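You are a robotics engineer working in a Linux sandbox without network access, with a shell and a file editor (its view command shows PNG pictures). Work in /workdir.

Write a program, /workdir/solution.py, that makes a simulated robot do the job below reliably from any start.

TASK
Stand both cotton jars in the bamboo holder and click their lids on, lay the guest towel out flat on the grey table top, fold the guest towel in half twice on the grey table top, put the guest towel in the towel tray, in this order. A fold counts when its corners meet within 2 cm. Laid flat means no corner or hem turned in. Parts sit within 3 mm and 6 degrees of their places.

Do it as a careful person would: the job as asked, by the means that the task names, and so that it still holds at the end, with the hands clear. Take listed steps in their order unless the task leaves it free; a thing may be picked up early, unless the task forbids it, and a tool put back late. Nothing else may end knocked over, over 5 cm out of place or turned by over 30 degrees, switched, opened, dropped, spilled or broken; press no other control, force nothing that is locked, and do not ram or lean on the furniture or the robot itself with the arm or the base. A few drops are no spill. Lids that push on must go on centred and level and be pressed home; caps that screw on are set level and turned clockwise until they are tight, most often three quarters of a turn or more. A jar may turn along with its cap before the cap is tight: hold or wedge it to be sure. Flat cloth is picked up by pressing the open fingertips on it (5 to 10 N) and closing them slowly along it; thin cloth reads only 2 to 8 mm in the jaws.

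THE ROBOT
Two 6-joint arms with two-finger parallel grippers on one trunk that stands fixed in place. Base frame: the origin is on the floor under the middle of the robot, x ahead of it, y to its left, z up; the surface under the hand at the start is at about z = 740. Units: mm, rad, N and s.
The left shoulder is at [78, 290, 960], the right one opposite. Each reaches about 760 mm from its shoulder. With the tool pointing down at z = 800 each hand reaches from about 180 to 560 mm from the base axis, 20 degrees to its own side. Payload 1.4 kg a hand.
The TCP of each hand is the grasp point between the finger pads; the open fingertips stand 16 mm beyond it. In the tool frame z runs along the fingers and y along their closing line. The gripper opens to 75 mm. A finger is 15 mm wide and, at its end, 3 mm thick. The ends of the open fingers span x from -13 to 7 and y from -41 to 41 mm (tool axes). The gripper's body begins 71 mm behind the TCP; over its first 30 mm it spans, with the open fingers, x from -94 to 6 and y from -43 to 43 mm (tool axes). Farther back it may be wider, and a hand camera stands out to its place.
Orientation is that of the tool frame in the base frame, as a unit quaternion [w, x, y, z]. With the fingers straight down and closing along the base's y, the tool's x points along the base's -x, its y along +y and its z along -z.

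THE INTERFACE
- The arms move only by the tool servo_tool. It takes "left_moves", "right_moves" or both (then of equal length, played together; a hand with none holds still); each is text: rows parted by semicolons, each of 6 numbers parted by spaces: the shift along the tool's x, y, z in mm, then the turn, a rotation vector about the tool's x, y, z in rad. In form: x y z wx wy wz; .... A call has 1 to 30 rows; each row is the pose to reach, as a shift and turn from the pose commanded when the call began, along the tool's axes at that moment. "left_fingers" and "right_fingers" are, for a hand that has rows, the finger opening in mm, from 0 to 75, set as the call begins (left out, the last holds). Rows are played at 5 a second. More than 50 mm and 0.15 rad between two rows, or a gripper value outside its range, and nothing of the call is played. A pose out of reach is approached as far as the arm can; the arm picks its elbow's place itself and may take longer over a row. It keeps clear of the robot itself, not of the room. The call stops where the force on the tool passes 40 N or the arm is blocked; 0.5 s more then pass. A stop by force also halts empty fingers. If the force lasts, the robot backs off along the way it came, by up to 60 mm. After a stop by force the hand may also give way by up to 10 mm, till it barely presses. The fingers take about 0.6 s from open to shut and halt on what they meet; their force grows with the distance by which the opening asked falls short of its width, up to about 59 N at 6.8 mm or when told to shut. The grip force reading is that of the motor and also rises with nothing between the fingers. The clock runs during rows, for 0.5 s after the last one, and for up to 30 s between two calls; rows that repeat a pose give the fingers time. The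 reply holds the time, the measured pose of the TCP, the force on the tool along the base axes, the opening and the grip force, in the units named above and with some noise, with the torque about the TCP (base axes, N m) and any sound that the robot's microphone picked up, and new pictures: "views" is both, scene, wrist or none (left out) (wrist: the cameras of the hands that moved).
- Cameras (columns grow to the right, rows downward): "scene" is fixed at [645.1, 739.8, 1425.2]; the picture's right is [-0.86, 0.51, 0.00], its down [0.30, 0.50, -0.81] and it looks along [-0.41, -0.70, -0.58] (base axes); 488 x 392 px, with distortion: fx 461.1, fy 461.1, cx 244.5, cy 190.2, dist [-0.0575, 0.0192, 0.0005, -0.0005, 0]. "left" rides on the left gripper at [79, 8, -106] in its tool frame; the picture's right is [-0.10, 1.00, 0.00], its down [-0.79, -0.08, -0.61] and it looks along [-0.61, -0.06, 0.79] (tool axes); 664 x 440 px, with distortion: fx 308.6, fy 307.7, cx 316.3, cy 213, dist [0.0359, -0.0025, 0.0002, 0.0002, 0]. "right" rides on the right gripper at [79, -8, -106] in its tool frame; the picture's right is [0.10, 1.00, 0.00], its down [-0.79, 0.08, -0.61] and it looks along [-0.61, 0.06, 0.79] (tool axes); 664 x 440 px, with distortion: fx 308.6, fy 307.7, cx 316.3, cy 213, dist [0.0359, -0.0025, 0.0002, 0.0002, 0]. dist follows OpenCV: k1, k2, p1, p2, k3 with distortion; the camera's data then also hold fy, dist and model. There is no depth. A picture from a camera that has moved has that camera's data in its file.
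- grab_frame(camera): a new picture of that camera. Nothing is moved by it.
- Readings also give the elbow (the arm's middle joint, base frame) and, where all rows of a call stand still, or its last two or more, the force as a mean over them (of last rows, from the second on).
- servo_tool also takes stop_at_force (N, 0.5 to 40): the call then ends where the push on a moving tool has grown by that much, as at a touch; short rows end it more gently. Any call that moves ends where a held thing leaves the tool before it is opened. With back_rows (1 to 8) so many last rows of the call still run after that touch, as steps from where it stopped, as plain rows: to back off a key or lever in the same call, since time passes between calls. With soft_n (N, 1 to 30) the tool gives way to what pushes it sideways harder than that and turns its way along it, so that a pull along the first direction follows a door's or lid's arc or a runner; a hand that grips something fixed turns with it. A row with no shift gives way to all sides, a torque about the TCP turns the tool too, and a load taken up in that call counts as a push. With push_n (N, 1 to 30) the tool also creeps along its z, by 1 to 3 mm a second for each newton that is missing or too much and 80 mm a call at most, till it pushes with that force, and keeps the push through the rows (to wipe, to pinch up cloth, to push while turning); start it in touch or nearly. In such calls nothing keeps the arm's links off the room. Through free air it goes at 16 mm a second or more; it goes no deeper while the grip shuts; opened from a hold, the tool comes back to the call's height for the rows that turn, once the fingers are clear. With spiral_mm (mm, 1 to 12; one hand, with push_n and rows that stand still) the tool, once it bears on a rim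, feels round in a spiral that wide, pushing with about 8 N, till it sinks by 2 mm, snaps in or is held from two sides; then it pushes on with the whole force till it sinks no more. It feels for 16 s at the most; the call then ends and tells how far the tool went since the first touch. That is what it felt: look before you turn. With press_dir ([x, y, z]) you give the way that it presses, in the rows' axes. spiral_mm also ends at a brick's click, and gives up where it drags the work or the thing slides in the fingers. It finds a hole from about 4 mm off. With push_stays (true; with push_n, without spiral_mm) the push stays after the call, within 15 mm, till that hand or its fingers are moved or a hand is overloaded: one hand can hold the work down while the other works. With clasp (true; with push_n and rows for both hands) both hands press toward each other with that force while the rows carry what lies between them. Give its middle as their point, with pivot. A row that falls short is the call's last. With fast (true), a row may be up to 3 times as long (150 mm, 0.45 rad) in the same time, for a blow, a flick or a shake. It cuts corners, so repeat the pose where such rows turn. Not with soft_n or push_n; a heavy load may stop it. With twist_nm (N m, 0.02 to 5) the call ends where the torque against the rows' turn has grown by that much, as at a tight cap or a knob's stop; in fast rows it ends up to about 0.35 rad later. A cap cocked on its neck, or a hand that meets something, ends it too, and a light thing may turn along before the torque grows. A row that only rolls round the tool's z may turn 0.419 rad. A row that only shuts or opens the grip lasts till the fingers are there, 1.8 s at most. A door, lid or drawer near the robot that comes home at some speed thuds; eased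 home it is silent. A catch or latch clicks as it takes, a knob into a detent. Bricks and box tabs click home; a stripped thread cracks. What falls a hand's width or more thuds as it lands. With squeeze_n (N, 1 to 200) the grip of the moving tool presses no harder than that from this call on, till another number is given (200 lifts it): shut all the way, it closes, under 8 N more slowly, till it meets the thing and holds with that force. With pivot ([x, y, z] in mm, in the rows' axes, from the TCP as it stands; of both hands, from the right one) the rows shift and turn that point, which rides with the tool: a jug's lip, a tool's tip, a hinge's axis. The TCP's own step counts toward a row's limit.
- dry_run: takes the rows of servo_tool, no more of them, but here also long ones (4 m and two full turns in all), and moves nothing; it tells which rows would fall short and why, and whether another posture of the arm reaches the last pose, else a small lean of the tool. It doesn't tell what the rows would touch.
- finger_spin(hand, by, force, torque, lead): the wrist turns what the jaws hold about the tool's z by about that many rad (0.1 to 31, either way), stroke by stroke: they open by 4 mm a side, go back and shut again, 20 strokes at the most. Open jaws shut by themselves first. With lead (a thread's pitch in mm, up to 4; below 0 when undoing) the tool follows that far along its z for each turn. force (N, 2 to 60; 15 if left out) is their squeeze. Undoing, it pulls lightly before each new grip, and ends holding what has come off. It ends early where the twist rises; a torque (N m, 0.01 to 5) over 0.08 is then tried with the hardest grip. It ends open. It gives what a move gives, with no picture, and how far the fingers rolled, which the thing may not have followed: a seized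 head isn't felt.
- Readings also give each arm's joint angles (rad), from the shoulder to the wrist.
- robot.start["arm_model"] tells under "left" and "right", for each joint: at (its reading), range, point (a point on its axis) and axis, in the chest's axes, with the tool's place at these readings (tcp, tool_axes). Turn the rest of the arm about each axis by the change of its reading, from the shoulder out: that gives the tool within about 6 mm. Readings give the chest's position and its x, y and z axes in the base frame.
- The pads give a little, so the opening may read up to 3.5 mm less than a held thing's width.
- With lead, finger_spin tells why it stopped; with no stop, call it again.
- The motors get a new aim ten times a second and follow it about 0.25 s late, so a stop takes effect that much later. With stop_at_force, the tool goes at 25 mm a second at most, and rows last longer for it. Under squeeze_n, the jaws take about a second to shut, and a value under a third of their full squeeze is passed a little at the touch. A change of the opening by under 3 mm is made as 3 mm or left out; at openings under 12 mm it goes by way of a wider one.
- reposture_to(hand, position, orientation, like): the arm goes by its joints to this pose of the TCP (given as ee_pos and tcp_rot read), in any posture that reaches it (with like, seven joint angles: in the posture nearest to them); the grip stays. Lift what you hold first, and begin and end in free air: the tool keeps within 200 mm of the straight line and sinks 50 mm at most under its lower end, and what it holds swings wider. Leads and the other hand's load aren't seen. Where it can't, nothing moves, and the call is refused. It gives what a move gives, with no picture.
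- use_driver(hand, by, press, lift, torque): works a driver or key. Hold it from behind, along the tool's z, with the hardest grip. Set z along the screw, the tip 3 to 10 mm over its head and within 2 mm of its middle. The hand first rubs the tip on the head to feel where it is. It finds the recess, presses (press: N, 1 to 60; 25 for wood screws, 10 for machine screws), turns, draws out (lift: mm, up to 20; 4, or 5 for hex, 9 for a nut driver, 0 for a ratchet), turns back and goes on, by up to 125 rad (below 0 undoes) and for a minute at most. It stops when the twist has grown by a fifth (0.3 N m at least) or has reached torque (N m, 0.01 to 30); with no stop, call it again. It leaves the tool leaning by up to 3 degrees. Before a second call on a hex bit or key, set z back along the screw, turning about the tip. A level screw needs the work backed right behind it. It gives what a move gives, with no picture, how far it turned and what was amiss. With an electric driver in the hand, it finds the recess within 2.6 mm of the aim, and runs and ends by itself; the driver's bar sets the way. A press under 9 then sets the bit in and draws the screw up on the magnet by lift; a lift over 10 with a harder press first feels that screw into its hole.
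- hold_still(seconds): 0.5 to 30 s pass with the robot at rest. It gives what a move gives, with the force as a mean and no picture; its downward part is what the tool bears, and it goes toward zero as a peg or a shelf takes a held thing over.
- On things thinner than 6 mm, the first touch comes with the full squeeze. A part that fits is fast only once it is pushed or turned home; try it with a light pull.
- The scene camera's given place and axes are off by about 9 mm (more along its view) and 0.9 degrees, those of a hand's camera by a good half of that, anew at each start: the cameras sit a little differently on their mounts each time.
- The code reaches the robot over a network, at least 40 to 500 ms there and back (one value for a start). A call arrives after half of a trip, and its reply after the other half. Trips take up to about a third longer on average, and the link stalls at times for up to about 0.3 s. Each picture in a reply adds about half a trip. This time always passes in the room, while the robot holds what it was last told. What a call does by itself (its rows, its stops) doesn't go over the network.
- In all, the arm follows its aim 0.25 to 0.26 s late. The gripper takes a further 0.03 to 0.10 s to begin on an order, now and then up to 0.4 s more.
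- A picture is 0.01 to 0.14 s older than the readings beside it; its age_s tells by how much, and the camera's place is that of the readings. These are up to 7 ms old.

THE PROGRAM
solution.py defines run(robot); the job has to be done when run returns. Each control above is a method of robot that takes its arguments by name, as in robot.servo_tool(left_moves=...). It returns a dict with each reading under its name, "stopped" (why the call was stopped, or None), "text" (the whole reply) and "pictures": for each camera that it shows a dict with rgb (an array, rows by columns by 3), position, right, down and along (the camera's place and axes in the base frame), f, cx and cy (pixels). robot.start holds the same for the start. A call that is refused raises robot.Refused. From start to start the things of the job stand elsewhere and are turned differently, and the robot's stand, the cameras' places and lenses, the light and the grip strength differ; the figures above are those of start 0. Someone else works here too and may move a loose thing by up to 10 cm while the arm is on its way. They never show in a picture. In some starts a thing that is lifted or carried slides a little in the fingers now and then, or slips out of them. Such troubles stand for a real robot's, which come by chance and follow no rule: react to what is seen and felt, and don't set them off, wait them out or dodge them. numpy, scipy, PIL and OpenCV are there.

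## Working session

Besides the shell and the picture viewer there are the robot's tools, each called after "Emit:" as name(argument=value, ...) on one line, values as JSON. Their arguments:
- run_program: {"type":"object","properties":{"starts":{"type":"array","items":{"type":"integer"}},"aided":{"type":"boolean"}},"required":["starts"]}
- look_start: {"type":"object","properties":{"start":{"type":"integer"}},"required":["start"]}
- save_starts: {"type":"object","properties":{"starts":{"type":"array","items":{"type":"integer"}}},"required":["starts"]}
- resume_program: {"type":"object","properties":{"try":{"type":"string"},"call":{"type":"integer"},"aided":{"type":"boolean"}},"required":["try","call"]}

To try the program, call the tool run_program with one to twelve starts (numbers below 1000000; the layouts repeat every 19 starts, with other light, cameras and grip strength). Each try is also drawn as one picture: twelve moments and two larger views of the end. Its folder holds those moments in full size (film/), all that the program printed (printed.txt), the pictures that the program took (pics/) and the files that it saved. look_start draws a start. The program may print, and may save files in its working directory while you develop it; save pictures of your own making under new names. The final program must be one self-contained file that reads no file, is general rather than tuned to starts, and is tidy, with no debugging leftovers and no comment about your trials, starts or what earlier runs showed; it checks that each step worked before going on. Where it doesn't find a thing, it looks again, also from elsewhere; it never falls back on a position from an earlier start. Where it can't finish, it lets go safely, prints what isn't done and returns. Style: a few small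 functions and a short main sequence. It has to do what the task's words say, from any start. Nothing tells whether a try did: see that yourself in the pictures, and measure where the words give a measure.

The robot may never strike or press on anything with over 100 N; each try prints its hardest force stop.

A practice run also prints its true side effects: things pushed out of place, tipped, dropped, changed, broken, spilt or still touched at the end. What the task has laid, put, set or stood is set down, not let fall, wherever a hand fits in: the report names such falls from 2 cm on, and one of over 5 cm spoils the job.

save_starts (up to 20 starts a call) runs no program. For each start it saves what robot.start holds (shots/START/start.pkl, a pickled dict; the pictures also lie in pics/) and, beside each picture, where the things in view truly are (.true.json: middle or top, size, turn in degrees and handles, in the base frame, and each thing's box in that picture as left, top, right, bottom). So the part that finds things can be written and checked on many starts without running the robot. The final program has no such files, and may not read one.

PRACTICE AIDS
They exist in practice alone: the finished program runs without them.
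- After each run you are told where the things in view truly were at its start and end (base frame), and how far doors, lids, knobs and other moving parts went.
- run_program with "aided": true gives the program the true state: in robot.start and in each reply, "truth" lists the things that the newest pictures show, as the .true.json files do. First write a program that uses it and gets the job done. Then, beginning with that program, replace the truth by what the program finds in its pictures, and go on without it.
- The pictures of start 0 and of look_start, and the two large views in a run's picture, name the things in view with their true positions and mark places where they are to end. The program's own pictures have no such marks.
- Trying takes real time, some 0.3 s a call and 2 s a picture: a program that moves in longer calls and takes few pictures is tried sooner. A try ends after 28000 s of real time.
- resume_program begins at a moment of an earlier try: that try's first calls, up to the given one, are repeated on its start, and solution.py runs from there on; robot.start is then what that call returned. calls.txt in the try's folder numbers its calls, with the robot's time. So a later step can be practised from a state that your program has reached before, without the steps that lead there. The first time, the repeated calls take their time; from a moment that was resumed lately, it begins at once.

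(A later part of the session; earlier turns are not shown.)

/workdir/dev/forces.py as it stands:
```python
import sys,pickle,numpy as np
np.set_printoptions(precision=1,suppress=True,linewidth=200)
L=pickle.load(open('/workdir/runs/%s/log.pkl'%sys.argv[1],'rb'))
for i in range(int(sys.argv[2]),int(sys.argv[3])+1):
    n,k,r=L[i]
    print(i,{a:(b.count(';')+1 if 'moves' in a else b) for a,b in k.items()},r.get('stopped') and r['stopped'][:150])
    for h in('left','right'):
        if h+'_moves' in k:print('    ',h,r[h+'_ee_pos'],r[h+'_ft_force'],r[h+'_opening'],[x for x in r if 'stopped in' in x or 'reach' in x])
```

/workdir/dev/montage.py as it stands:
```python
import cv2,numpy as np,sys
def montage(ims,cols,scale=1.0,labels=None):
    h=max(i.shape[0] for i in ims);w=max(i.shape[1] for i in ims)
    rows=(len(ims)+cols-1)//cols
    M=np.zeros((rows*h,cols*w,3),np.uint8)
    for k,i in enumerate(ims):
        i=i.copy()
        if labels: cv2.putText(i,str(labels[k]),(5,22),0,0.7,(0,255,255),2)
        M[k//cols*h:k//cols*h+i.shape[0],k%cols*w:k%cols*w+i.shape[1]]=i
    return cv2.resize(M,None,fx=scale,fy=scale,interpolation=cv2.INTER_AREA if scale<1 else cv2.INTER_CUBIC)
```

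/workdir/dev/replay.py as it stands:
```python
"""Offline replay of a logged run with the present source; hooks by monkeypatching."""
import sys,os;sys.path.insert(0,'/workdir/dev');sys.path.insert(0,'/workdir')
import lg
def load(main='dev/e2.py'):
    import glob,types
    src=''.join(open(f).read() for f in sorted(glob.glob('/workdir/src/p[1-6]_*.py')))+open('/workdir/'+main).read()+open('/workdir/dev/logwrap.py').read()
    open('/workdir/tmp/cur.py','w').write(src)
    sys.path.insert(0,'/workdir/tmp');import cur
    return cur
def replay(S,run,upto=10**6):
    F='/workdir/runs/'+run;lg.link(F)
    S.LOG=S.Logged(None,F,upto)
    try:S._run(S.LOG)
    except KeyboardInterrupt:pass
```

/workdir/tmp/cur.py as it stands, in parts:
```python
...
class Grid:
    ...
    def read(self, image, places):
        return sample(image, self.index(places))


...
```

View /workdir/tmp/v.png

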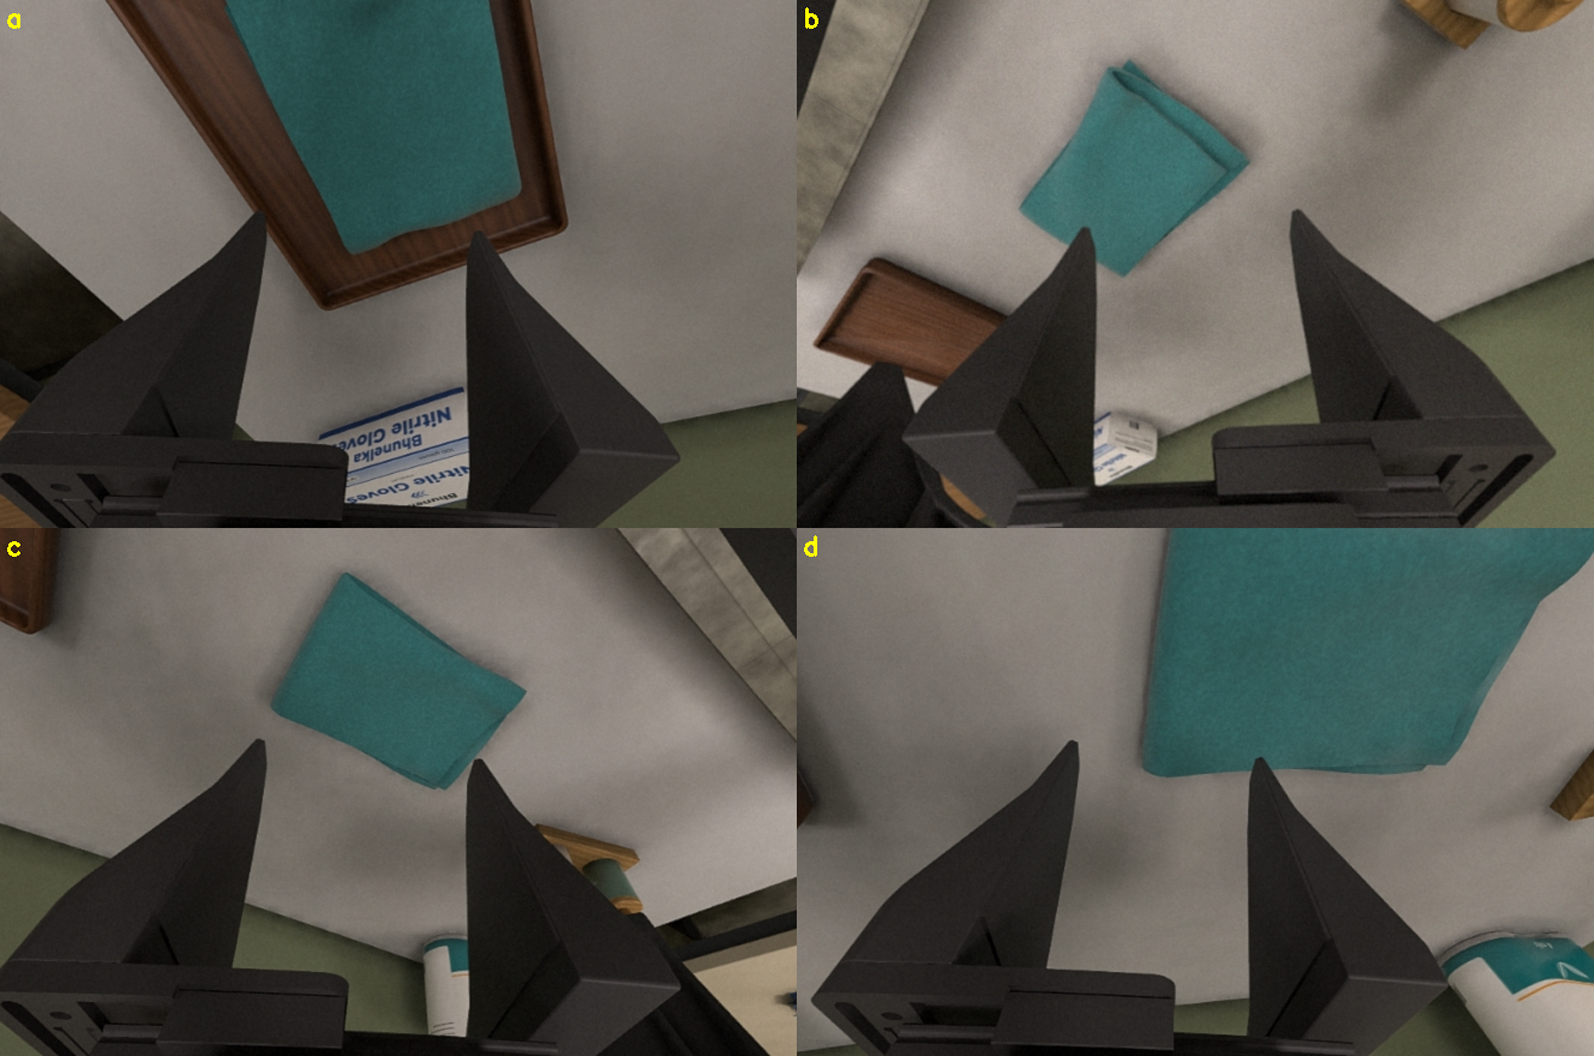

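```bash
cd /workdir; grep -n "def plan_bite" -A26 runs/042_start14/solution.py; grep -n "^def grasp" -A28 runs/042_start14/solution.py; grep -n "^BITE\|^PINCH" runs/042_start14/solution.py; python3 dev/forces.py 042_start14 1 7;  python3 dev/forces.py 051_start14 1 7; cat tmp/t14.py; grep -n "def \|^[A-Z]" dev/mock2.py | head -30
```

```text
1469:def plan_bite(scene, arm, corner, aside, inward, layers):
1470-    """The ways to take cloth by its edge, beside a corner, most upright first: one finger pins it, the other sweeps it up."""
1471-    (bite, opening, roll), edge = BITES[layers], corner + aside
1472-    middle = at_height(edge + inward * (bite - 1.5 - opening / 2 * np.cos(roll)), TABLE - 1.5)
1473-    middle[2] += max(LAYER * layers - np.sin(roll) * opening / 2, np.sin(roll) * opening / 2)
1474-    sweep = at_height(inward * (opening - 8), -np.sin(roll) * (opening - 20) * SINK) / 2
1475-    sides = sorted((left_of(inward), -left_of(inward)), key=lambda side: -side @ toward(arm.bearing(edge)))
1476-    for tilt, side in itertools.product(CLOTH_TILTS[:12], sides):
1477-        level = aimed(heading(side), tilt)
1478-        pose = tips_at(middle, turn(at_height(-roll * left_of(inward), 0)) @ level)
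1479-        if possible(scene, arm, pose, opening):
1480-            yield Grip(abs(tilt), pose, opening, sweep, edge, 3 * layers, inward, aside), level
1481-
1482-
1483-def aim_again(view, grip):
1484-    """A grip on an edge, moved to where a close view shows that edge and its corner."""
1485-    cloth, inset = Cloth([view], grip.edge, grip.height), length(grip.aside)
1486-    axes = np.array([unit(grip.aside), grip.inward])
1487-    rim = (cloth.outline[~cloth.hidden] - grip.edge) @ axes.T
1488-    near = rim[length(rim + [inset, 0]) < 50]
1489-    side = 0.0
1490-    if len(near) > 20:
1491-        side = near[near[:, 1] < near[near.sum(1).argmin(), 1] + 15, 0].min() + inset
1492-    edge = rim[(abs(rim[:, 0] - side) < 7) & (abs(rim[:, 1]) < 45), 1]
1493-    shift = [side, np.median(edge) if len(edge) else 0] @ axes
1494-    DBG("aim", view.arm.name, np.array([side, np.median(edge) if len(edge) else np.nan]), "corner", grip.edge + shift - grip.aside)
1495-    return grip._replace(pose=shifted(grip.pose, at_height(shift, 0)), edge=grip.edge + shift)
1498:def grasp(scene, grips, force=9):
1499-    """Press the open fingertips down at {arm: grip}, shut them and lift a little; tell whether all hold cloth."""
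1500-    rig, first, overs = scene.rig, next(iter(grips.values())), {}
1501-    for arm, grip in grips.items():
1502-        poses = [raised(backed(grip.pose, back), grip.pose[2, 3] + 90) for back in (90, 45, 0)]
1503-        overs[arm] = next((pose for pose in poses if possible(scene, arm, pose, grip.opening)), poses[-1])
1504-    scene.go(overs, room=80, fingers=first.opening)
1505-    if first.edge is not None:
1506-        grips = {view.arm: aim_again(view, grips[view.arm]) for view in rig.views(*grips)}
1507-    rig.move({arm: [shifted(grip.pose, z * UP) for z in (12, 5, 0)] for arm, grip in grips.items()}, step=22)
1508-    rests = {arm: arm.reading for arm in grips}
1509-
1510-    def pressing(shares, sweeps):
1511-        return {arm: [inverse(arm.order) @ arm.pressing(shifted(rests[arm], grip.sweep * sweep), force * share)
1512-                      for share, sweep in zip(shares, sweeps)] for arm, grip in grips.items()}
1513-
1514-    rig.send(pressing((0.5, 1), (0, 0)))
1515-    DBG("pressed", *["%s fz %.1f" % (fingertips(a.pose) - fingertips(g.pose), a.force[2]) for a, g in grips.items()], TRUE())
1516-    if rig.send(pressing([1] * 6, (0.5, 0.75, 1, 1, 1, 1)), fingers=0, squeeze_n=40):
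1517-        DBG("JAM", [a.opening for a in grips])
1518-        rig.stay(grips, 5, fingers=0)
1519-    rig.move({arm: [shifted(grip.pose, grip.sweep + 25 * UP)] for arm, grip in grips.items()}, step=12)
1520-    DBG("lifted", *["%s tilt %.0f op %.1f" % (a.name, np.degrees(np.arccos(-g.pose[2, 2])), a.opening) for a, g in grips.items()], TRUE(*grips))
1521-    return all(holds(arm) for arm in grips)
1522-
1523-
1524-def bring(scene, ways, yaws=None, step=30, **options):
1525-    """Move the fingertips, with what they hold, in straight lines through {arm: [place, ...]}."""
1526-    ways, poses = {arm: np.vstack([fingertips(arm.aim), way]) for arm, way in ways.items()}, {}
1409:PINCH_INSET, PINCH_OPENING, LAYER = 45.0, 60, 2.7
1411:BITES = {1: (21, 39, 0.08), 2: (31, 47, 0.28), 4: (42, 66, 0.25)}
1 {'left_moves': 17, 'left_fingers': 39, 'right_moves': 17, 'right_fingers': 39} None
     left [270.0, 108.2, 849.4] [2.0, -3.2, -0.1] 38.6 []
     right [277.3, -262.9, 844.2] [2.2, 1.8, 0.5] 39.9 []
2 {'views': 'wrist', 'left_moves': 1, 'right_moves': 1} None
     left [270.0, 108.2, 849.4] [1.0, -2.7, -0.7] 38.6 []
     right [277.4, -262.9, 844.2] [1.4, 1.0, 0.9] 39.9 []
3 {'left_moves': 6, 'right_moves': 6} None
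     left [280.0, 106.8, 760.8] [-0.2, -1.5, 3.9] 38.4 []
     right [280.0, -263.9, 758.1] [-3.2, 0.3, 21.1] 39.9 []
4 {'left_moves': 2, 'right_moves': 2} None
     left [279.7, 106.7, 760.6] [0.6, -2.8, 6.5] 38.4 []
     right [279.7, -263.3, 758.1] [-2.0, 2.5, 14.9] 39.9 []
5 {'squeeze_n': 40, 'left_moves': 6, 'left_fingers': 0, 'right_moves': 6, 'right_fingers': 0} None
     left [295.1, 107.8, 761.0] [-2.4, -1.9, 9.9] 2.5 []
     right [291.4, -264.8, 758.2] [-4.1, 3.9, 26.5] 8.8 []
6 {'left_moves': 3, 'right_moves': 3} None
     left [293.9, 106.9, 782.1] [0.3, -0.3, -3.4] 2.5 []
     right [295.7, -261.1, 776.9] [-2.1, -1.6, 1.5] 2.5 []
7 {'left_moves': 8, 'right_moves': 8} None
     left [283.5, 110.6, 921.3] [2.7, -1.2, -1.7] 2.5 []
     right [283.1, -264.4, 916.7] [0.4, -0.9, -2.1] 2.5 []
1 {'left_moves': 17, 'left_fingers': 38, 'right_moves': 17, 'right_fingers': 38} None
     left [269.6, 107.1, 849.3] [2.7, -2.8, -0.1] 39.7 []
     right [275.8, -262.8, 843.7] [3.6, 1.4, -0.1] 37.0 []
2 {'views': 'wrist', 'left_moves': 1, 'right_moves': 1} None
     left [269.6, 107.1, 849.3] [1.6, -2.4, -0.8] 39.7 []
     right [275.8, -262.9, 843.7] [2.3, 1.0, 0.3] 37.0 []
3 {'left_moves': 6, 'right_moves': 6} None
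     left [281.8, 106.2, 763.0] [-0.5, -0.7, 1.5] 39.7 []
     right [283.0, -263.3, 759.0] [-0.5, 0.1, 4.7] 37.0 []
4 {'left_moves': 1, 'right_moves': 1} None
     left [282.2, 106.9, 761.3] [-3.6, 1.3, 4.0] 39.5 []
     right [282.7, -263.1, 758.1] [-0.8, 3.8, 14.2] 37.0 []
5 {'squeeze_n': 40, 'left_moves': 7, 'left_fingers': 0, 'right_moves': 7, 'right_fingers': 0} None
     left [295.7, 104.9, 763.6] [-1.8, 0.4, 5.1] 3.8 []
     right [293.4, -264.7, 760.9] [-4.0, 3.2, 20.1] 5.9 []
6 {'left_moves': 3, 'right_moves': 3} None
     left [299.1, 104.4, 786.2] [-0.6, -1.1, -2.7] 3.6 []
     right [301.9, -262.4, 781.0] [1.1, 0.5, -2.7] 2.5 []
7 {'left_moves': 8, 'right_moves': 8} None
     left [285.8, 109.5, 923.1] [-0.4, 0.7, -3.2] 3.6 []
     right [285.6, -262.9, 919.2] [2.9, 0.5, -0.9] 2.5 []
import sys;sys.path.insert(0,'/workdir/tmp');from t13 import *
ims=[]
for s in range(19):
    sc,tw=layout(s);t0=time.time();print(s,end=' ')
    im=np.full((300,400,3),255,np.uint8);px=lambda p:np.stack([200-np.asarray(p)[...,1]/4,260-np.asarray(p)[...,0]/4],-1).round().astype(np.int32)
    for t in sc.things:
        z=S.KINDS[t.kind].size
        if len(z)==2: cv2.polylines(im,[px(S.carry(t.pose,np.array([[1,1,0],[1,-1,0],[-1,-1,0],[-1,1,0]])*[z[0]/2,z[1]/2,0]))],True,(0,0,0))
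    cv2.rectangle(im,px([168,437]).tolist(),px([-68,-437]).tolist(),(150,150,150))
    for a in sc.rig.arms: cv2.circle(im,px(a.foot).tolist(),660//4,(255,200,200))
    for k,p in enumerate(tw):cv2.circle(im,px(p).tolist(),2,(0,0,255) if k==2 else (0,160,0),-1)
    try:
        st=S.find_station(sc);F=S.station_points(st,np.array([1,-1,1,-1])*206,np.array([1,1,-1,-1])*145);cv2.polylines(im,[px(F[[0,1,3,2]])],True,(160,160,0),2)
        P=S.plan_second_fold(sc,np.r_[F[2:]+155*st.away,F[2:]]);a=P.grip.pose[:2,3];b=P.goal+P.reach;cv2.arrowedLine(im,px(a).tolist(),px(b).tolist(),(255,0,0) if P.arm.side>0 else (0,0,255))
        Q=S.plan_put_away(sc,(F[2]+F[3])/2+80*st.away,S.unit(b-a));cv2.arrowedLine(im,px(Q.down[0][:2,3]).tolist(),px(Q.down[-1][:2,3]).tolist(),(0,0,255))
        tl=lambda p:round(np.degrees(np.arccos(-p[2,2])))
        G,Y,_=S.plan_first_fold(sc,F)
        print('hem',[(tl(G[k].pose),round(np.degrees(Y[k])),tl(S.carrying(sc,k,S.laying_way(st,k,386)[-1],Y[k]))) for k in G],'f2',P.arm.name,tl(P.level),'tray',round(np.degrees(Q.cost)),end=' ')
    except S.Failed as e:print(e,end='')
    print('%.1fs'%(time.time()-t0));ims.append(im)
cv2.imwrite('tmp/v.png',montage(ims,5,0.8,[str(i) for i in range(19)]))
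6:R=lambda x0,x1,y0,y1:[(x0,y0),(x1,y0),(x1,y1),(x0,y1)]
10:def see2(*a,**k):
12:S.see_towel=see2
13:def ev(views,colour,grid,z):
17:S.evidence=ev
18:S.Scene.survey=lambda self:(lambda r:(setattr(self,'things',r[1].things+[S.Thing('towel',S.frame([450,-70,740]))]),[setattr(a,'white',np.ones(3)*150) for a in self.rig.arms],setattr(S,'SCENE',self)))(S.restore('028_start9'))
19:S.fill_holder=lambda *a:None
20:S.run(Mock());print(open('dbg.txt').read()[:int(os.environ.get('N',0))]);os.system('cat err.txt 2>/dev/null; cut -c1-70 dbg.txt | grep "ROUND\|FOLD\|TRAY\|no pose\|again\|peak"')
```

```bash
cd /workdir; for d in runs/036_start*; do echo "== $d $(tail -1 $d/printed.txt | cut -c1-60) $(head -1 $d/printed.txt | cut -c1-90)"; grep -h "TOWEL\|ROUND\|FLAT\|station" $d/dbg.txt | sed -e 's/hem \[\[.*/H/' -e 's/hem False/-/' -e 's/ROUND //' -e 's/share //' -e 's/\[\[.*//' | tr '\n' ';' | cut -c1-400; echo; done; cat tmp/t13.py
```

```text
== runs/036_start0 calls 97 clock 231.8 real 353 Failed('a green jar would not go into its place') ['fill_holder']

== runs/036_start1 calls 210 clock 579.6 real 1110 calls 210 clock 579.6 real 1110
[90] TOWEL;[90] station -9.6 [ 400. -250.] 0.0;[95] 0 0.37 -;[127] 1 0.58 -;[152] 2 0.55 -;[172] 3 0.82 H;[186] 4 1.00 H;[202] 5 1.01 H;[202] FLAT ;

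== runs/036_start10 calls 243 clock 600.5 real 1138 Failed('the towel would not lie flat') ['lay_flat']
[83] TOWEL;[83] station -7.1 [445. -25.] -10.0;[88] 0 0.33 -;[118] 1 0.53 -;[134] 2 0.68 H;[148] 3 0.89 H;[161] 4 0.92 H;[175] 5 1.00 H;[189] 6 0.89 H;[219] 7 0.68 H;[233] 8 1.01 H;

== runs/036_start13 calls 67 clock 170.5 real 308 Failed('the white jar is not to be found') ['fill_holder', 'search']

== runs/036_start14 calls 171 clock 416.9 real 886 calls 171 clock 416.9 real 886
[73] TOWEL;[73] station 17.4 [430. -70.] 0.0;[75] 0 0.32 -;[107] 1 0.49 -;[120] 2 0.55 -;[149] 3 0.74 H;[163] 4 1.02 H;[163] FLAT ;

== runs/036_start17 calls 256 clock 703.6 real 1339 Failed('the towel would not lie flat') ['lay_flat']
[73] TOWEL;[73] station 21.7 [445.  20.] 0.0;[75] 0 0.34 -;[104] 1 0.57 -;[120] 2 0.43 -;[145] 3 0.67 H;[162] 4 0.87 H;[176] 5 0.83 H;[193] 6 0.91 H;[212] 7 0.91 H;[244] 8 0.73 H;

== runs/036_start2 calls 246 clock 596.4 real 1045 Failed('the towel would not lie flat') ['lay_flat']
[73] TOWEL;[73] station -2.0 [ 430. -130.] 0.0;[75] 0 0.32 -;[106] 1 0.44 -;[114] 2 0.55 -;[145] 3 0.39 -;[162] 4 0.59 H;[175] 5 0.70 H;[189] 6 0.87 H;[206] 7 0.82 H;[220] 8 0.88 H;

== runs/036_start4 calls 267 clock 624.1 real 1103 Failed('the towel would not lie flat') ['lay_flat']
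[83] TOWEL;[83] station 14.6 [ 430. -130.] 0.0;[85] 0 0.31 -;[114] 1 0.64 H;[130] 2 0.67 H;[144] 3 0.60 H;[159] 4 0.58 H;[177] 5 0.58 H;[205] 6 0.57 -;[223] 7 0.55 -;[257] 8 0.66 H;

== runs/036_start5 calls 253 clock 681.9 real 1297 Failed('the towel would not lie flat') ['lay_flat']
[99] TOWEL;[99] station -4.2 [460.  20.] -10.0;[101] 0 0.33 -;[127] 1 0.61 H;[141] 2 0.84 H;[152] 3 0.75 H;[169] 4 0.80 H;[185] 5 0.96 H;[213] 6 0.54 -;[229] 7 0.68 H;[243] 8 1.00 H;

== runs/036_start6 calls 266 clock 656.1 real 1114 Failed('the towel would not lie flat') ['lay_flat']
[73] TOWEL;[73] station 15.8 [430. 110.] 0.0;[75] 0 0.30 -;[107] 1 0.57 -;[124] 2 0.50 -;[154] 3 0.76 H;[170] 4 0.95 H;[184] 5 0.78 -;[200] 6 0.75 H;[218] 7 0.74 H;[236] 8 0.77 -;

== runs/036_start7 calls 323 clock 852.0 real 1503 Failed('the towel would not lie flat') ['lay_flat']
[103] TOWEL;[103] station -4.5 [ 415. -130.] 0.0;[108] 0 0.36 -;[139] 1 0.54 -;[168] 2 0.45 -;[196] 3 0.53 -;[215] 4 0.38 -;[244] 5 0.61 -;[275] 6 0.58 H;[294] 7 0.72 H;[313] 8 0.96 H;

== runs/036_start9 calls 225 clock 554.0 real 1055 calls 225 clock 554.0 real 1055
[80] TOWEL;[80] station 12.3 [445. -55.] 0.0;[85] 0 0.35 -;[112] 1 0.64 -;[140] 2 0.50 -;[168] 3 0.55 -;[199] 4 0.63 H;[217] 5 1.02 H;[217] FLAT ;

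import sys,json,glob,pickle,time;sys.path.insert(0,'/workdir/dev')
import replay,numpy as np,cv2
S=replay.load();S.DBG=lambda*a:print(*a,end=' ')
from montage import montage
NAME={'bamboo holder':'holder','towel tray':'tray','grey table top':'table'}
def layout(s):
    T={}
    for f in glob.glob(f'/workdir/shots/{s}/pics/*.true.json')+glob.glob(f'/workdir/shots/{s+19}/pics/*.true.json'):
        for t in json.load(open(f))['things']:
            c=t.get('centre',t.get('top'))
            if t['name'] in NAME: T[NAME[t['name']]]=S.Thing(NAME[t['name']],S.frame([c[0],c[1],740],S.about_z(np.radians(t['yaw']))))
            if t['name']=='guest towel':tw=np.array(t['own_corners'])
    class R: start=pickle.load(open(f'/workdir/shots/{s}/start.pkl','rb'))
    sc=S.Scene(S.Rig(R));sc.things=list(T.values())
    if not sc.all('tray'): sc.things.append(S.Thing('tray',sc.one('table').pose@S.frame([375,-150,0])))
    far=max(S.pockets(sc),key=lambda p:S.reach_to(sc,p));a=min(sc.rig.arms,key=lambda a:a.distance(far))
    if a.distance(far)>665: sc.one('holder').pose=S.shifted(sc.one('holder').pose,S.at_height(-S.toward(a.bearing(far))*(a.distance(far)-655),0))
    for p in S.pockets(sc): sc.things+=[S.Thing('green jar',S.frame(p)),S.Thing('lid',S.frame(p+[0,0,64]))]
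    return sc,tw
if __name__=='__main__':
  ims=[]
  for s in range(19):
    sc,tw=layout(s);t0=time.time();print(s,end=' ')
    im=np.full((300,400,3),255,np.uint8);px=lambda p:np.stack([200-np.asarray(p)[...,1]/4,260-np.asarray(p)[...,0]/4],-1).round().astype(np.int32)
    for t in sc.things:
        z=S.KINDS[t.kind].size
        if len(z)==2: cv2.polylines(im,[px(S.carry(t.pose,np.array([[1,1,0],[1,-1,0],[-1,-1,0],[-1,1,0]])*[z[0]/2,z[1]/2,0]))],True,(0,0,0))
    cv2.rectangle(im,px([168,437]).tolist(),px([-68,-437]).tolist(),(150,150,150))
    for a in sc.rig.arms: cv2.circle(im,px(a.foot).tolist(),660//4,(255,200,200))
    for k,p in enumerate(tw):cv2.circle(im,px(p).tolist(),2,(0,0,255) if k==2 else (0,160,0),-1)
    try:
        st=S.find_station(sc);cv2.polylines(im,[px(S.station_points(st,np.array([1,1,-1,-1])*210,np.array([1,-1,-1,1])*150))],True,(160,160,0),2)
    except S.Failed as e:print(e,end='')
    print('%.1fs'%(time.time()-t0));ims.append(im)
  cv2.imwrite('tmp/v.png',montage(ims,5,0.8,[str(i) for i in range(19)]))
```

```bash
cd /workdir; cat dev/tops.py | head -20; python3 - <<'E'
import cv2,glob,sys,re
sys.path.insert(0,'dev')
from montage import montage
ims=[];lab=[]
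for s in (17,2,4,10,5,7):
    d='runs/036_start%d'%s
    R=[(int(m[1]),m[2],m[3]) for m in re.finditer(r'\[(\d+)\] ROUND (\d+) share (\S+)',open(d+'/dbg.txt').read())][1:]
    for c,r,sh in R:
        im=cv2.imread(d+'/top_%03d.png'%c)[70:-70,70:-70];ims.append(im);lab.append('%d:%s %s'%(s,r,sh))
cv2.imwrite('tmp/v.png',montage(ims,8,0.68,lab))
E
```

```text
import sys,glob,cv2;sys.path.insert(0,'/workdir/dev')
from montage import montage
cols,sc=int(sys.argv[1]),float(sys.argv[2]);ims=[];lab=[]
for a in sys.argv[3:]:
    run,_,sel=a.partition('=')
    for d in sorted(glob.glob('/workdir/runs/'+run)):
        F=sorted(glob.glob(d+'/top_*.png'))
        for f in (eval('F[%s]'%sel) if sel else F):
            im=cv2.imread(f);ims.append(im[70:-70,70:-70]);lab.append(d.split('start')[-1]+':'+f[-7:-4])
cv2.imwrite('/workdir/tmp/v.png',montage(ims,cols,sc,lab))
```

View /workdir/tmp/v.png

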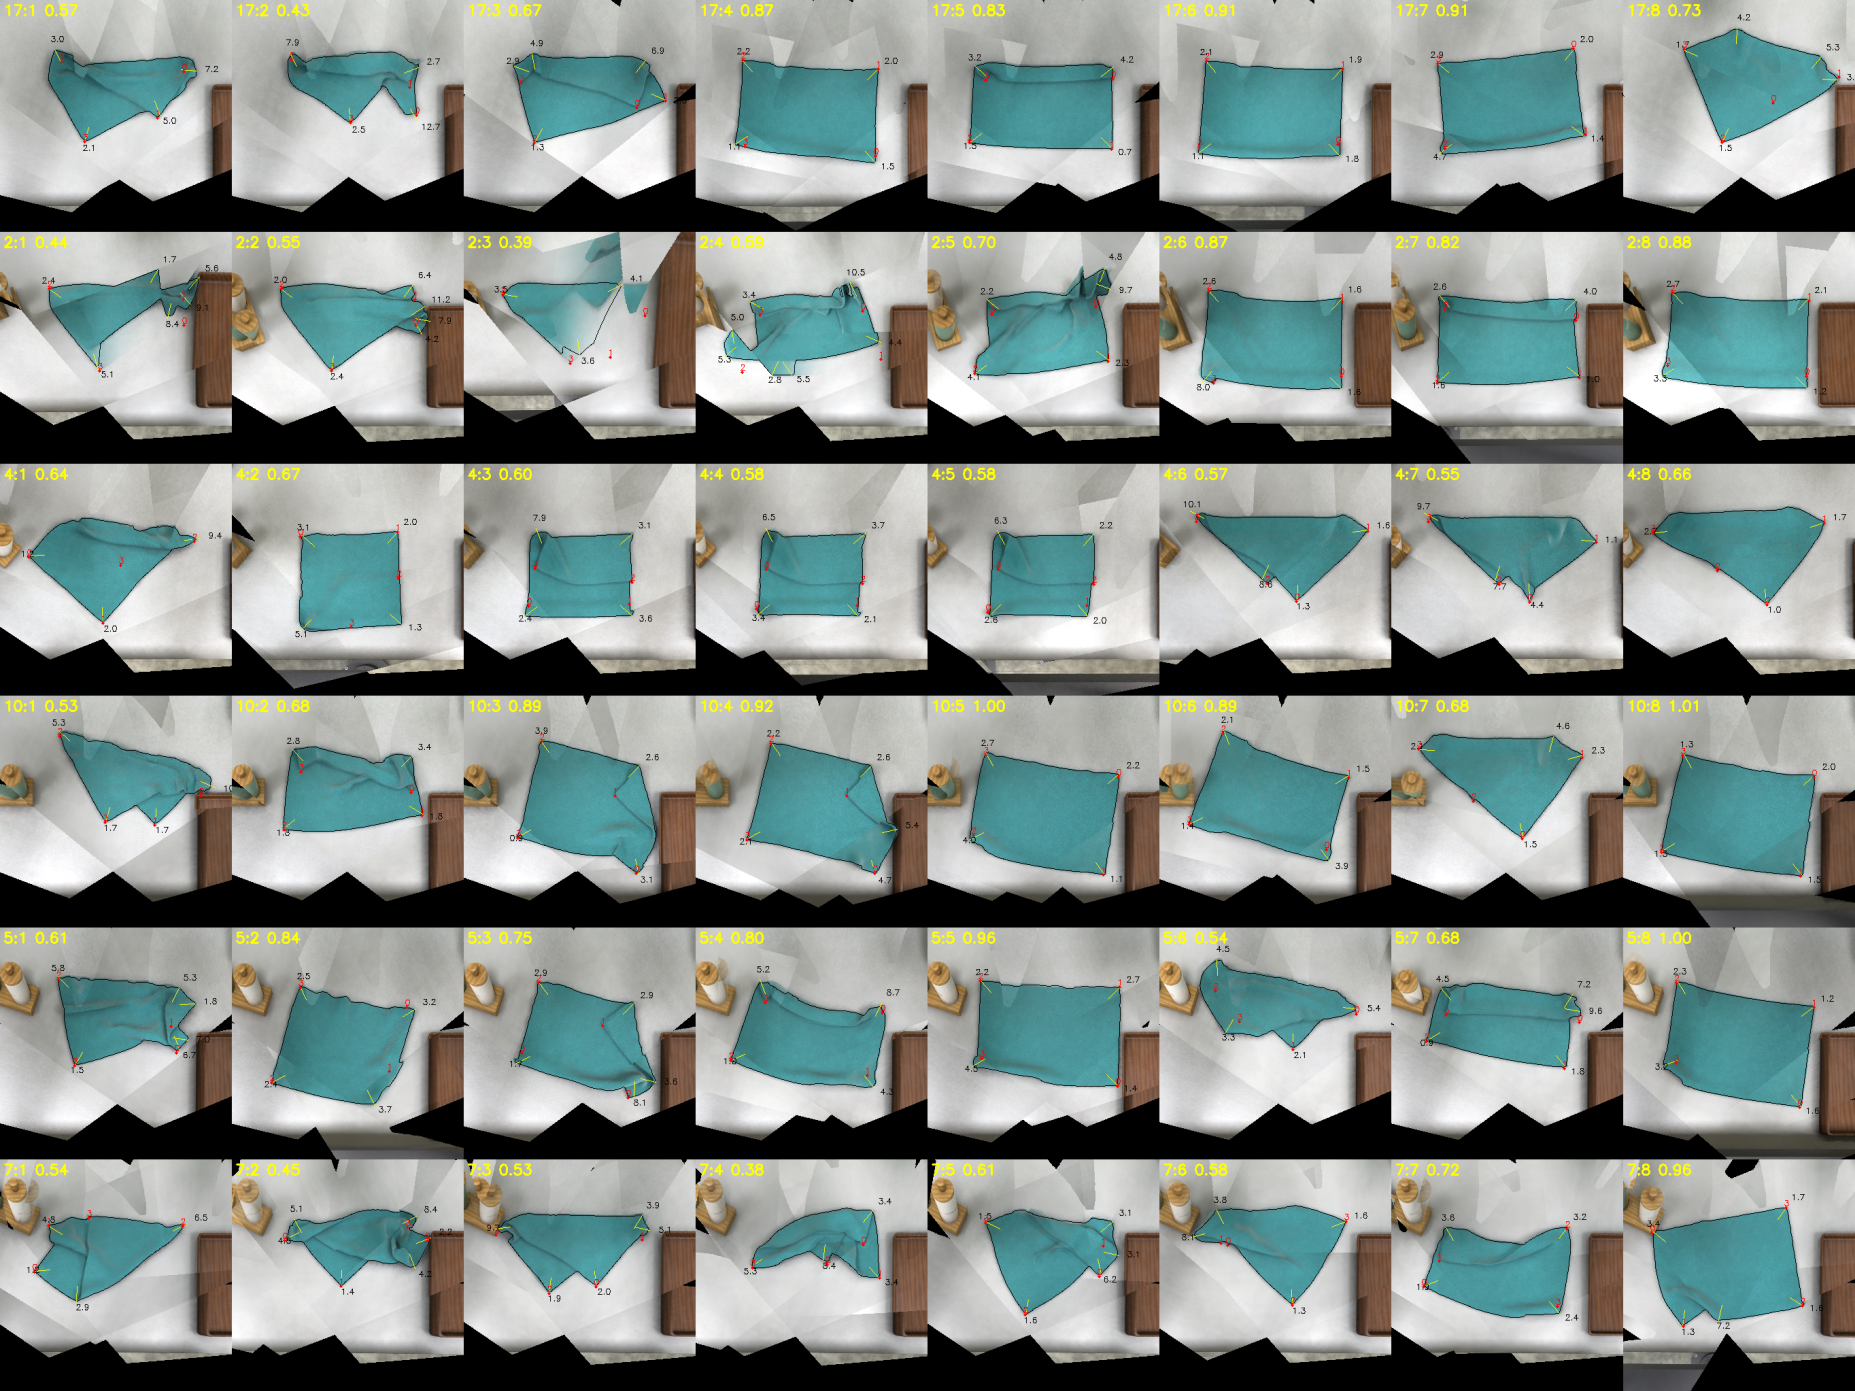

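```bash
cd /workdir; for s in 17 2 10 1 14; do echo "== $s"; grep -A200 "ROUND [3-9].*hem \[" runs/036_start$s/dbg.txt | grep "ROUND\|hanging\|released\|lifted\|no pose\|STOP" | cut -c1-170 | head -24; done
```

```text
== 17
[145] ROUND 3 share 0.67 hem [[367.0, 152.0], [492.0, -234.0]]
[150] lifted left tilt 5 op 3.6 right tilt 5 op 2.2 [[472,-151,757],[504,-222,773],[387,158,761],[540,206,756]] 0.61 l[389,147,761] r[504,-217,761]
[151] hanging [[299,-160,785],[264,-170,1072],[272,218,1062],[276,218,806]] 0.19 l[271,212,1062] r[268,-170,1063]
[154] released [[326,-167,743],[582,-177,744],[609,221,743],[355,217,743]] 0.86
[162] ROUND 4 share 0.87 hem [[361.0, 245.0], [307.0, -168.0]]
[167] lifted left tilt 5 op 4.8 right tilt 5 op 2.9 [[323,-158,747],[573,-180,745],[611,221,743],[373,212,764]] 0.82 l[375,230,762] r[327,-156,759]
[168] hanging [[267,-168,1049],[270,-174,818],[270,235,832],[265,196,1066]] 0.15 l[267,218,1063] r[270,-174,1061]
[171] released [[552,-184,754],[346,-180,743],[367,238,745],[550,189,751]] 0.82
[176] ROUND 5 share 0.83 hem [[365.0, 237.0], [349.0, -182.0]]
[181] lifted left tilt 5 op 3.4 right tilt 5 op 2.4 [[548,-186,755],[366,-180,763],[386,232,770],[538,193,754]] 0.75 l[384,222,761] r[368,-169,762]
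[182] hanging [[336,-157,793],[269,-184,1061],[266,227,1073],[269,240,812]] 0.18 l[268,218,1066] r[270,-178,1062]
[185] released [[361,-164,743],[583,-179,744],[607,222,743],[353,245,743]] 0.89
[193] ROUND 6 share 0.91 hem [[334.0, 246.0], [328.0, -169.0]]
[198] lifted left tilt 5 op 2.9 right tilt 5 op 4.3 [[353,-167,744],[581,-180,744],[608,222,743],[347,235,746]] 0.83 l[352,232,761] r[347,-157,762]
[199] hanging [[281,-176,1041],[260,-203,835],[291,203,791],[267,212,1042]] 0.16 l[269,215,1059] r[273,-175,1062]
[202] released [[643,-175,743],[389,-209,743],[350,204,743],[599,224,743]] 0.89
[212] ROUND 7 share 0.91 hem [[334.0, 207.0], [387.0, -206.0]]
[217] lifted right tilt 0 op 4.3 [[637,-187,743],[390,-211,769],[354,167,743],[576,222,743]] 0.84 r[414,-170,764]
[228] lifted left tilt 0 op 4.8 [[383,-66,743],[374,-228,781],[429,80,743],[422,174,743]] 0.51 l[407,170,762]
[236] released [[483,-81,743],[560,-275,743],[367,71,743],[641,182,743]] 0.71
[244] ROUND 8 share 0.73 hem [[366.0, 70.0], [552.0, -271.0]]
[249] lifted left tilt 0 op 4.3 right tilt 12 op 5.8 [[488,-86,743],[555,-242,751],[376,74,773],[611,185,743]] 0.65 l[409,58,762] r[560,-229,762]
[255] released [[463,-197,743],[551,-170,748],[553,210,752],[372,207,743]] 0.67
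== 2
[162] ROUND 4 share 0.59 hem [[350.0, -13.0], [441.0, -314.0]]
[167] lifted left tilt 5 op 3.5 right tilt 5 op 0.0 [[550,-283,787],[390,-320,751],[351,70,754],[527,22,774]] 0.63 l[372,-17,758] r[456,-298,761]
[170] released [[550,-283,787],[390,-320,751],[354,73,743],[527,22,774]] 0.65
[175] ROUND 5 share 0.70 hem [[353.0, 65.0], [394.0, -322.0]]
[180] lifted left tilt 5 op 3.9 right tilt 5 op 2.7 [[663,-289,746],[407,-311,774],[366,77,762],[610,44,743]] 0.76 l[372,53,760] r[409,-308,761]
[181] hanging [[294,-318,787],[246,-314,1074],[249,71,1058],[227,52,811]] 0.18 l[252,51,1061] r[253,-311,1062]
[184] released [[346,-323,744],[566,-326,752],[597,67,743],[326,53,746]] 0.85
[189] ROUND 6 share 0.87 hem [[337.0, 79.0], [310.0, -325.0]]
[194] lifted left tilt 5 op 5.9 right tilt 5 op 3.1 [[342,-319,743],[557,-332,748],[599,67,743],[352,57,768]] 0.8 l[355,67,761] r[328,-312,762]
[195] hanging [[266,-328,1036],[258,-340,835],[284,71,815],[250,48,1071]] 0.12 l[254,60,1061] r[255,-320,1064]
[198] released [[509,-332,749],[342,-342,743],[326,76,743],[542,55,777]] 0.78
[206] ROUND 7 share 0.82 hem [[328.0, 74.0], [346.0, -342.0]]
[211] lifted left tilt 5 op 2.7 right tilt 5 op 2.3 [[510,-334,748],[360,-340,767],[348,78,761],[539,57,778]] 0.75 l[348,63,760] r[362,-327,763]
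[212] hanging [[291,-317,780],[250,-339,1068],[253,74,1059],[273,87,816]] 0.15 l[253,64,1061] r[254,-324,1063]
[215] released [[345,-327,743],[568,-336,745],[592,67,744],[377,80,743]] 0.86
[220] ROUND 8 share 0.88 hem [[344.0, 100.0], [312.0, -330.0]]
[225] lifted right tilt 0 op 9.8 [[332,-341,755],[541,-349,745],[580,64,744],[365,67,743]] 0.82 r[344,-296,764]
[238] lifted left tilt 0 op 6.2 [[361,-381,808],[429,-245,744],[439,28,743],[327,-111,743]] 0.35 l[391,24,761]
[245] released [[510,-357,747],[387,-235,743],[642,53,743],[391,2,745]] 0.55
== 10
[148] ROUND 3 share 0.89 hem [[370.0, 158.0], [261.0, -198.0]]
[153] lifted left tilt 5 op 2.6 right tilt 5 op 0.0 [[265,-198,743],[490,-129,751],[652,88,743],[387,153,773]] 0.87 l[382,141,761] r[283,-191,762]
[156] released [[262,-211,743],[490,-128,751],[645,96,743],[361,166,744]] 0.89
[161] ROUND 4 share 0.92 hem [[362.0, 166.0], [265.0, -211.0]]
[166] lifted left tilt 5 op 3.1 right tilt 5 op 2.6 [[281,-210,770],[489,-127,751],[645,96,743],[378,151,766]] 0.88 l[377,149,762] r[286,-204,762]
[167] hanging [[240,-174,1070],[302,-179,794],[324,204,785],[305,184,1068]] 0.19 l[305,184,1064] r[241,-173,1063]
[170] released [[546,-244,751],[258,-201,746],[375,182,743],[612,145,751]] 0.97
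[175] ROUND 5 share 1.00 hem [[358.0, 186.0], [259.0, -205.0]]
[180] lifted left tilt 5 op 11.4 right tilt 5 op 2.6 [[547,-247,749],[276,-204,772],[374,177,757],[612,147,751]] 0.92 l[372,168,762] r[281,-197,762]
[181] hanging [[267,-165,786],[237,-182,1072],[308,193,1055],[330,219,827]] 0.15 l[305,191,1063] r[239,-180,1063]
[184] released [[333,-175,744],[544,-241,747],[675,130,748],[407,230,743]] 0.88
[189] ROUND 6 share 0.89 hem [[407.0, 230.0], [297.0, -186.0]]
[194] lifted left tilt 0 op 4.4 [[332,-157,744],[534,-242,746],[678,134,748],[402,212,744]] 0.85 l[427,189,762]
[205] lifted right tilt 0 op 4.9 [[436,-22,743],[406,-164,747],[458,137,743],[418,217,837]] 0.53 r[411,-148,762]
[214] released [[365,-69,743],[603,-244,748],[476,76,743],[629,235,743]] 0.65
[219] ROUND 7 share 0.68 hem [[627.0, 234.0], [366.0, -70.0]]
[224] lifted left tilt 17 op 2.3 right tilt 5 op 2.6 [[387,-75,763],[594,-249,747],[476,72,743],[638,227,761]] 0.63 l[630,216,758] r[387,-77,758]
[225] hanging [[239,-172,1070],[280,-197,790],[279,210,787],[309,195,1066]] 0.21 l[307,191,1066] r[239,-180,1062]
[228] released [[544,-244,752],[254,-205,743],[326,204,743],[610,142,745]] 0.98
[233] ROUND 8 share 1.01 hem [[326.0, 204.0], [256.0, -212.0]]
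[238] lifted left tilt 5 op 3.4 right tilt 5 op 2.3 [[543,-246,749],[274,-203,774],[344,196,759],[598,156,744]] 0.94 l[341,187,762] r[278,-202,762]
[239] hanging [[282,-183,789],[236,-185,1076],[310,207,1061],[325,223,808]] 0.17 l[306,200,1063] r[238,-188,1064]
[242] released [[330,-201,744],[546,-244,751],[631,155,744],[428,196,743]] 0.87
== 1
[172] ROUND 3 share 0.82 hem [[310.0, -57.0], [317.0, -464.0]]
[177] lifted left tilt 5 op 2.7 right tilt 5 op 2.7 [[564,-384,743],[333,-462,779],[327,-62,772],[519,-45,768]] 0.79 l[329,-68,760] r[334,-450,763]
[178] hanging [[237,-470,789],[223,-454,1083],[224,-58,1073],[260,-61,795]] 0.15 l[227,-60,1063] r[225,-439,1064]
[181] released [[254,-464,743],[548,-457,744],[563,-63,745],[273,-49,751]] 0.98
[186] ROUND 4 share 1.00 hem [[278.0, -42.0], [252.0, -460.0]]
[191] lifted left tilt 5 op 2.5 right tilt 5 op 2.6 [[270,-463,762],[547,-460,744],[561,-59,746],[292,-58,774]] 0.96 l[295,-56,760] r[271,-447,764]
[192] hanging [[228,-467,1065],[249,-464,778],[257,-51,782],[224,-56,1074]] 0.12 l[228,-53,1062] r[224,-444,1065]
[195] released [[542,-466,744],[252,-456,743],[272,-40,744],[564,-58,743]] 1.0
[202] ROUND 5 share 1.01 hem [[279.0, -36.0], [254.0, -456.0]]
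[207] lifted left tilt 5 op 3.2 right tilt 5 op 2.3 [[542,-467,745],[269,-446,770],[296,-45,757],[552,-53,743]] 0.96 l[297,-52,760] r[272,-442,763]
== 14
[149] ROUND 3 share 0.74 hem [[379.0, 116.0], [417.0, -301.0]]
[154] lifted left tilt 5 op 2.5 right tilt 5 op 2.5 [[524,129,754],[397,114,770],[433,-295,762],[518,-272,753]] 0.67 l[398,107,759] r[433,-288,761]
[155] hanging [[298,141,786],[254,130,1073],[252,-268,1063],[305,-263,777]] 0.16 l[254,126,1062] r[254,-264,1063]
[158] released [[274,141,748],[565,136,745],[568,-274,749],[275,-276,743]] 1.0
[163] ROUND 4 share 1.02 hem [[273.0, 140.0], [276.0, -284.0]]
[168] lifted left tilt 5 op 2.5 right tilt 5 op 2.3 [[294,143,764],[566,137,745],[565,-277,747],[291,-268,772]] 0.97 l[292,126,763] r[294,-270,762]
```

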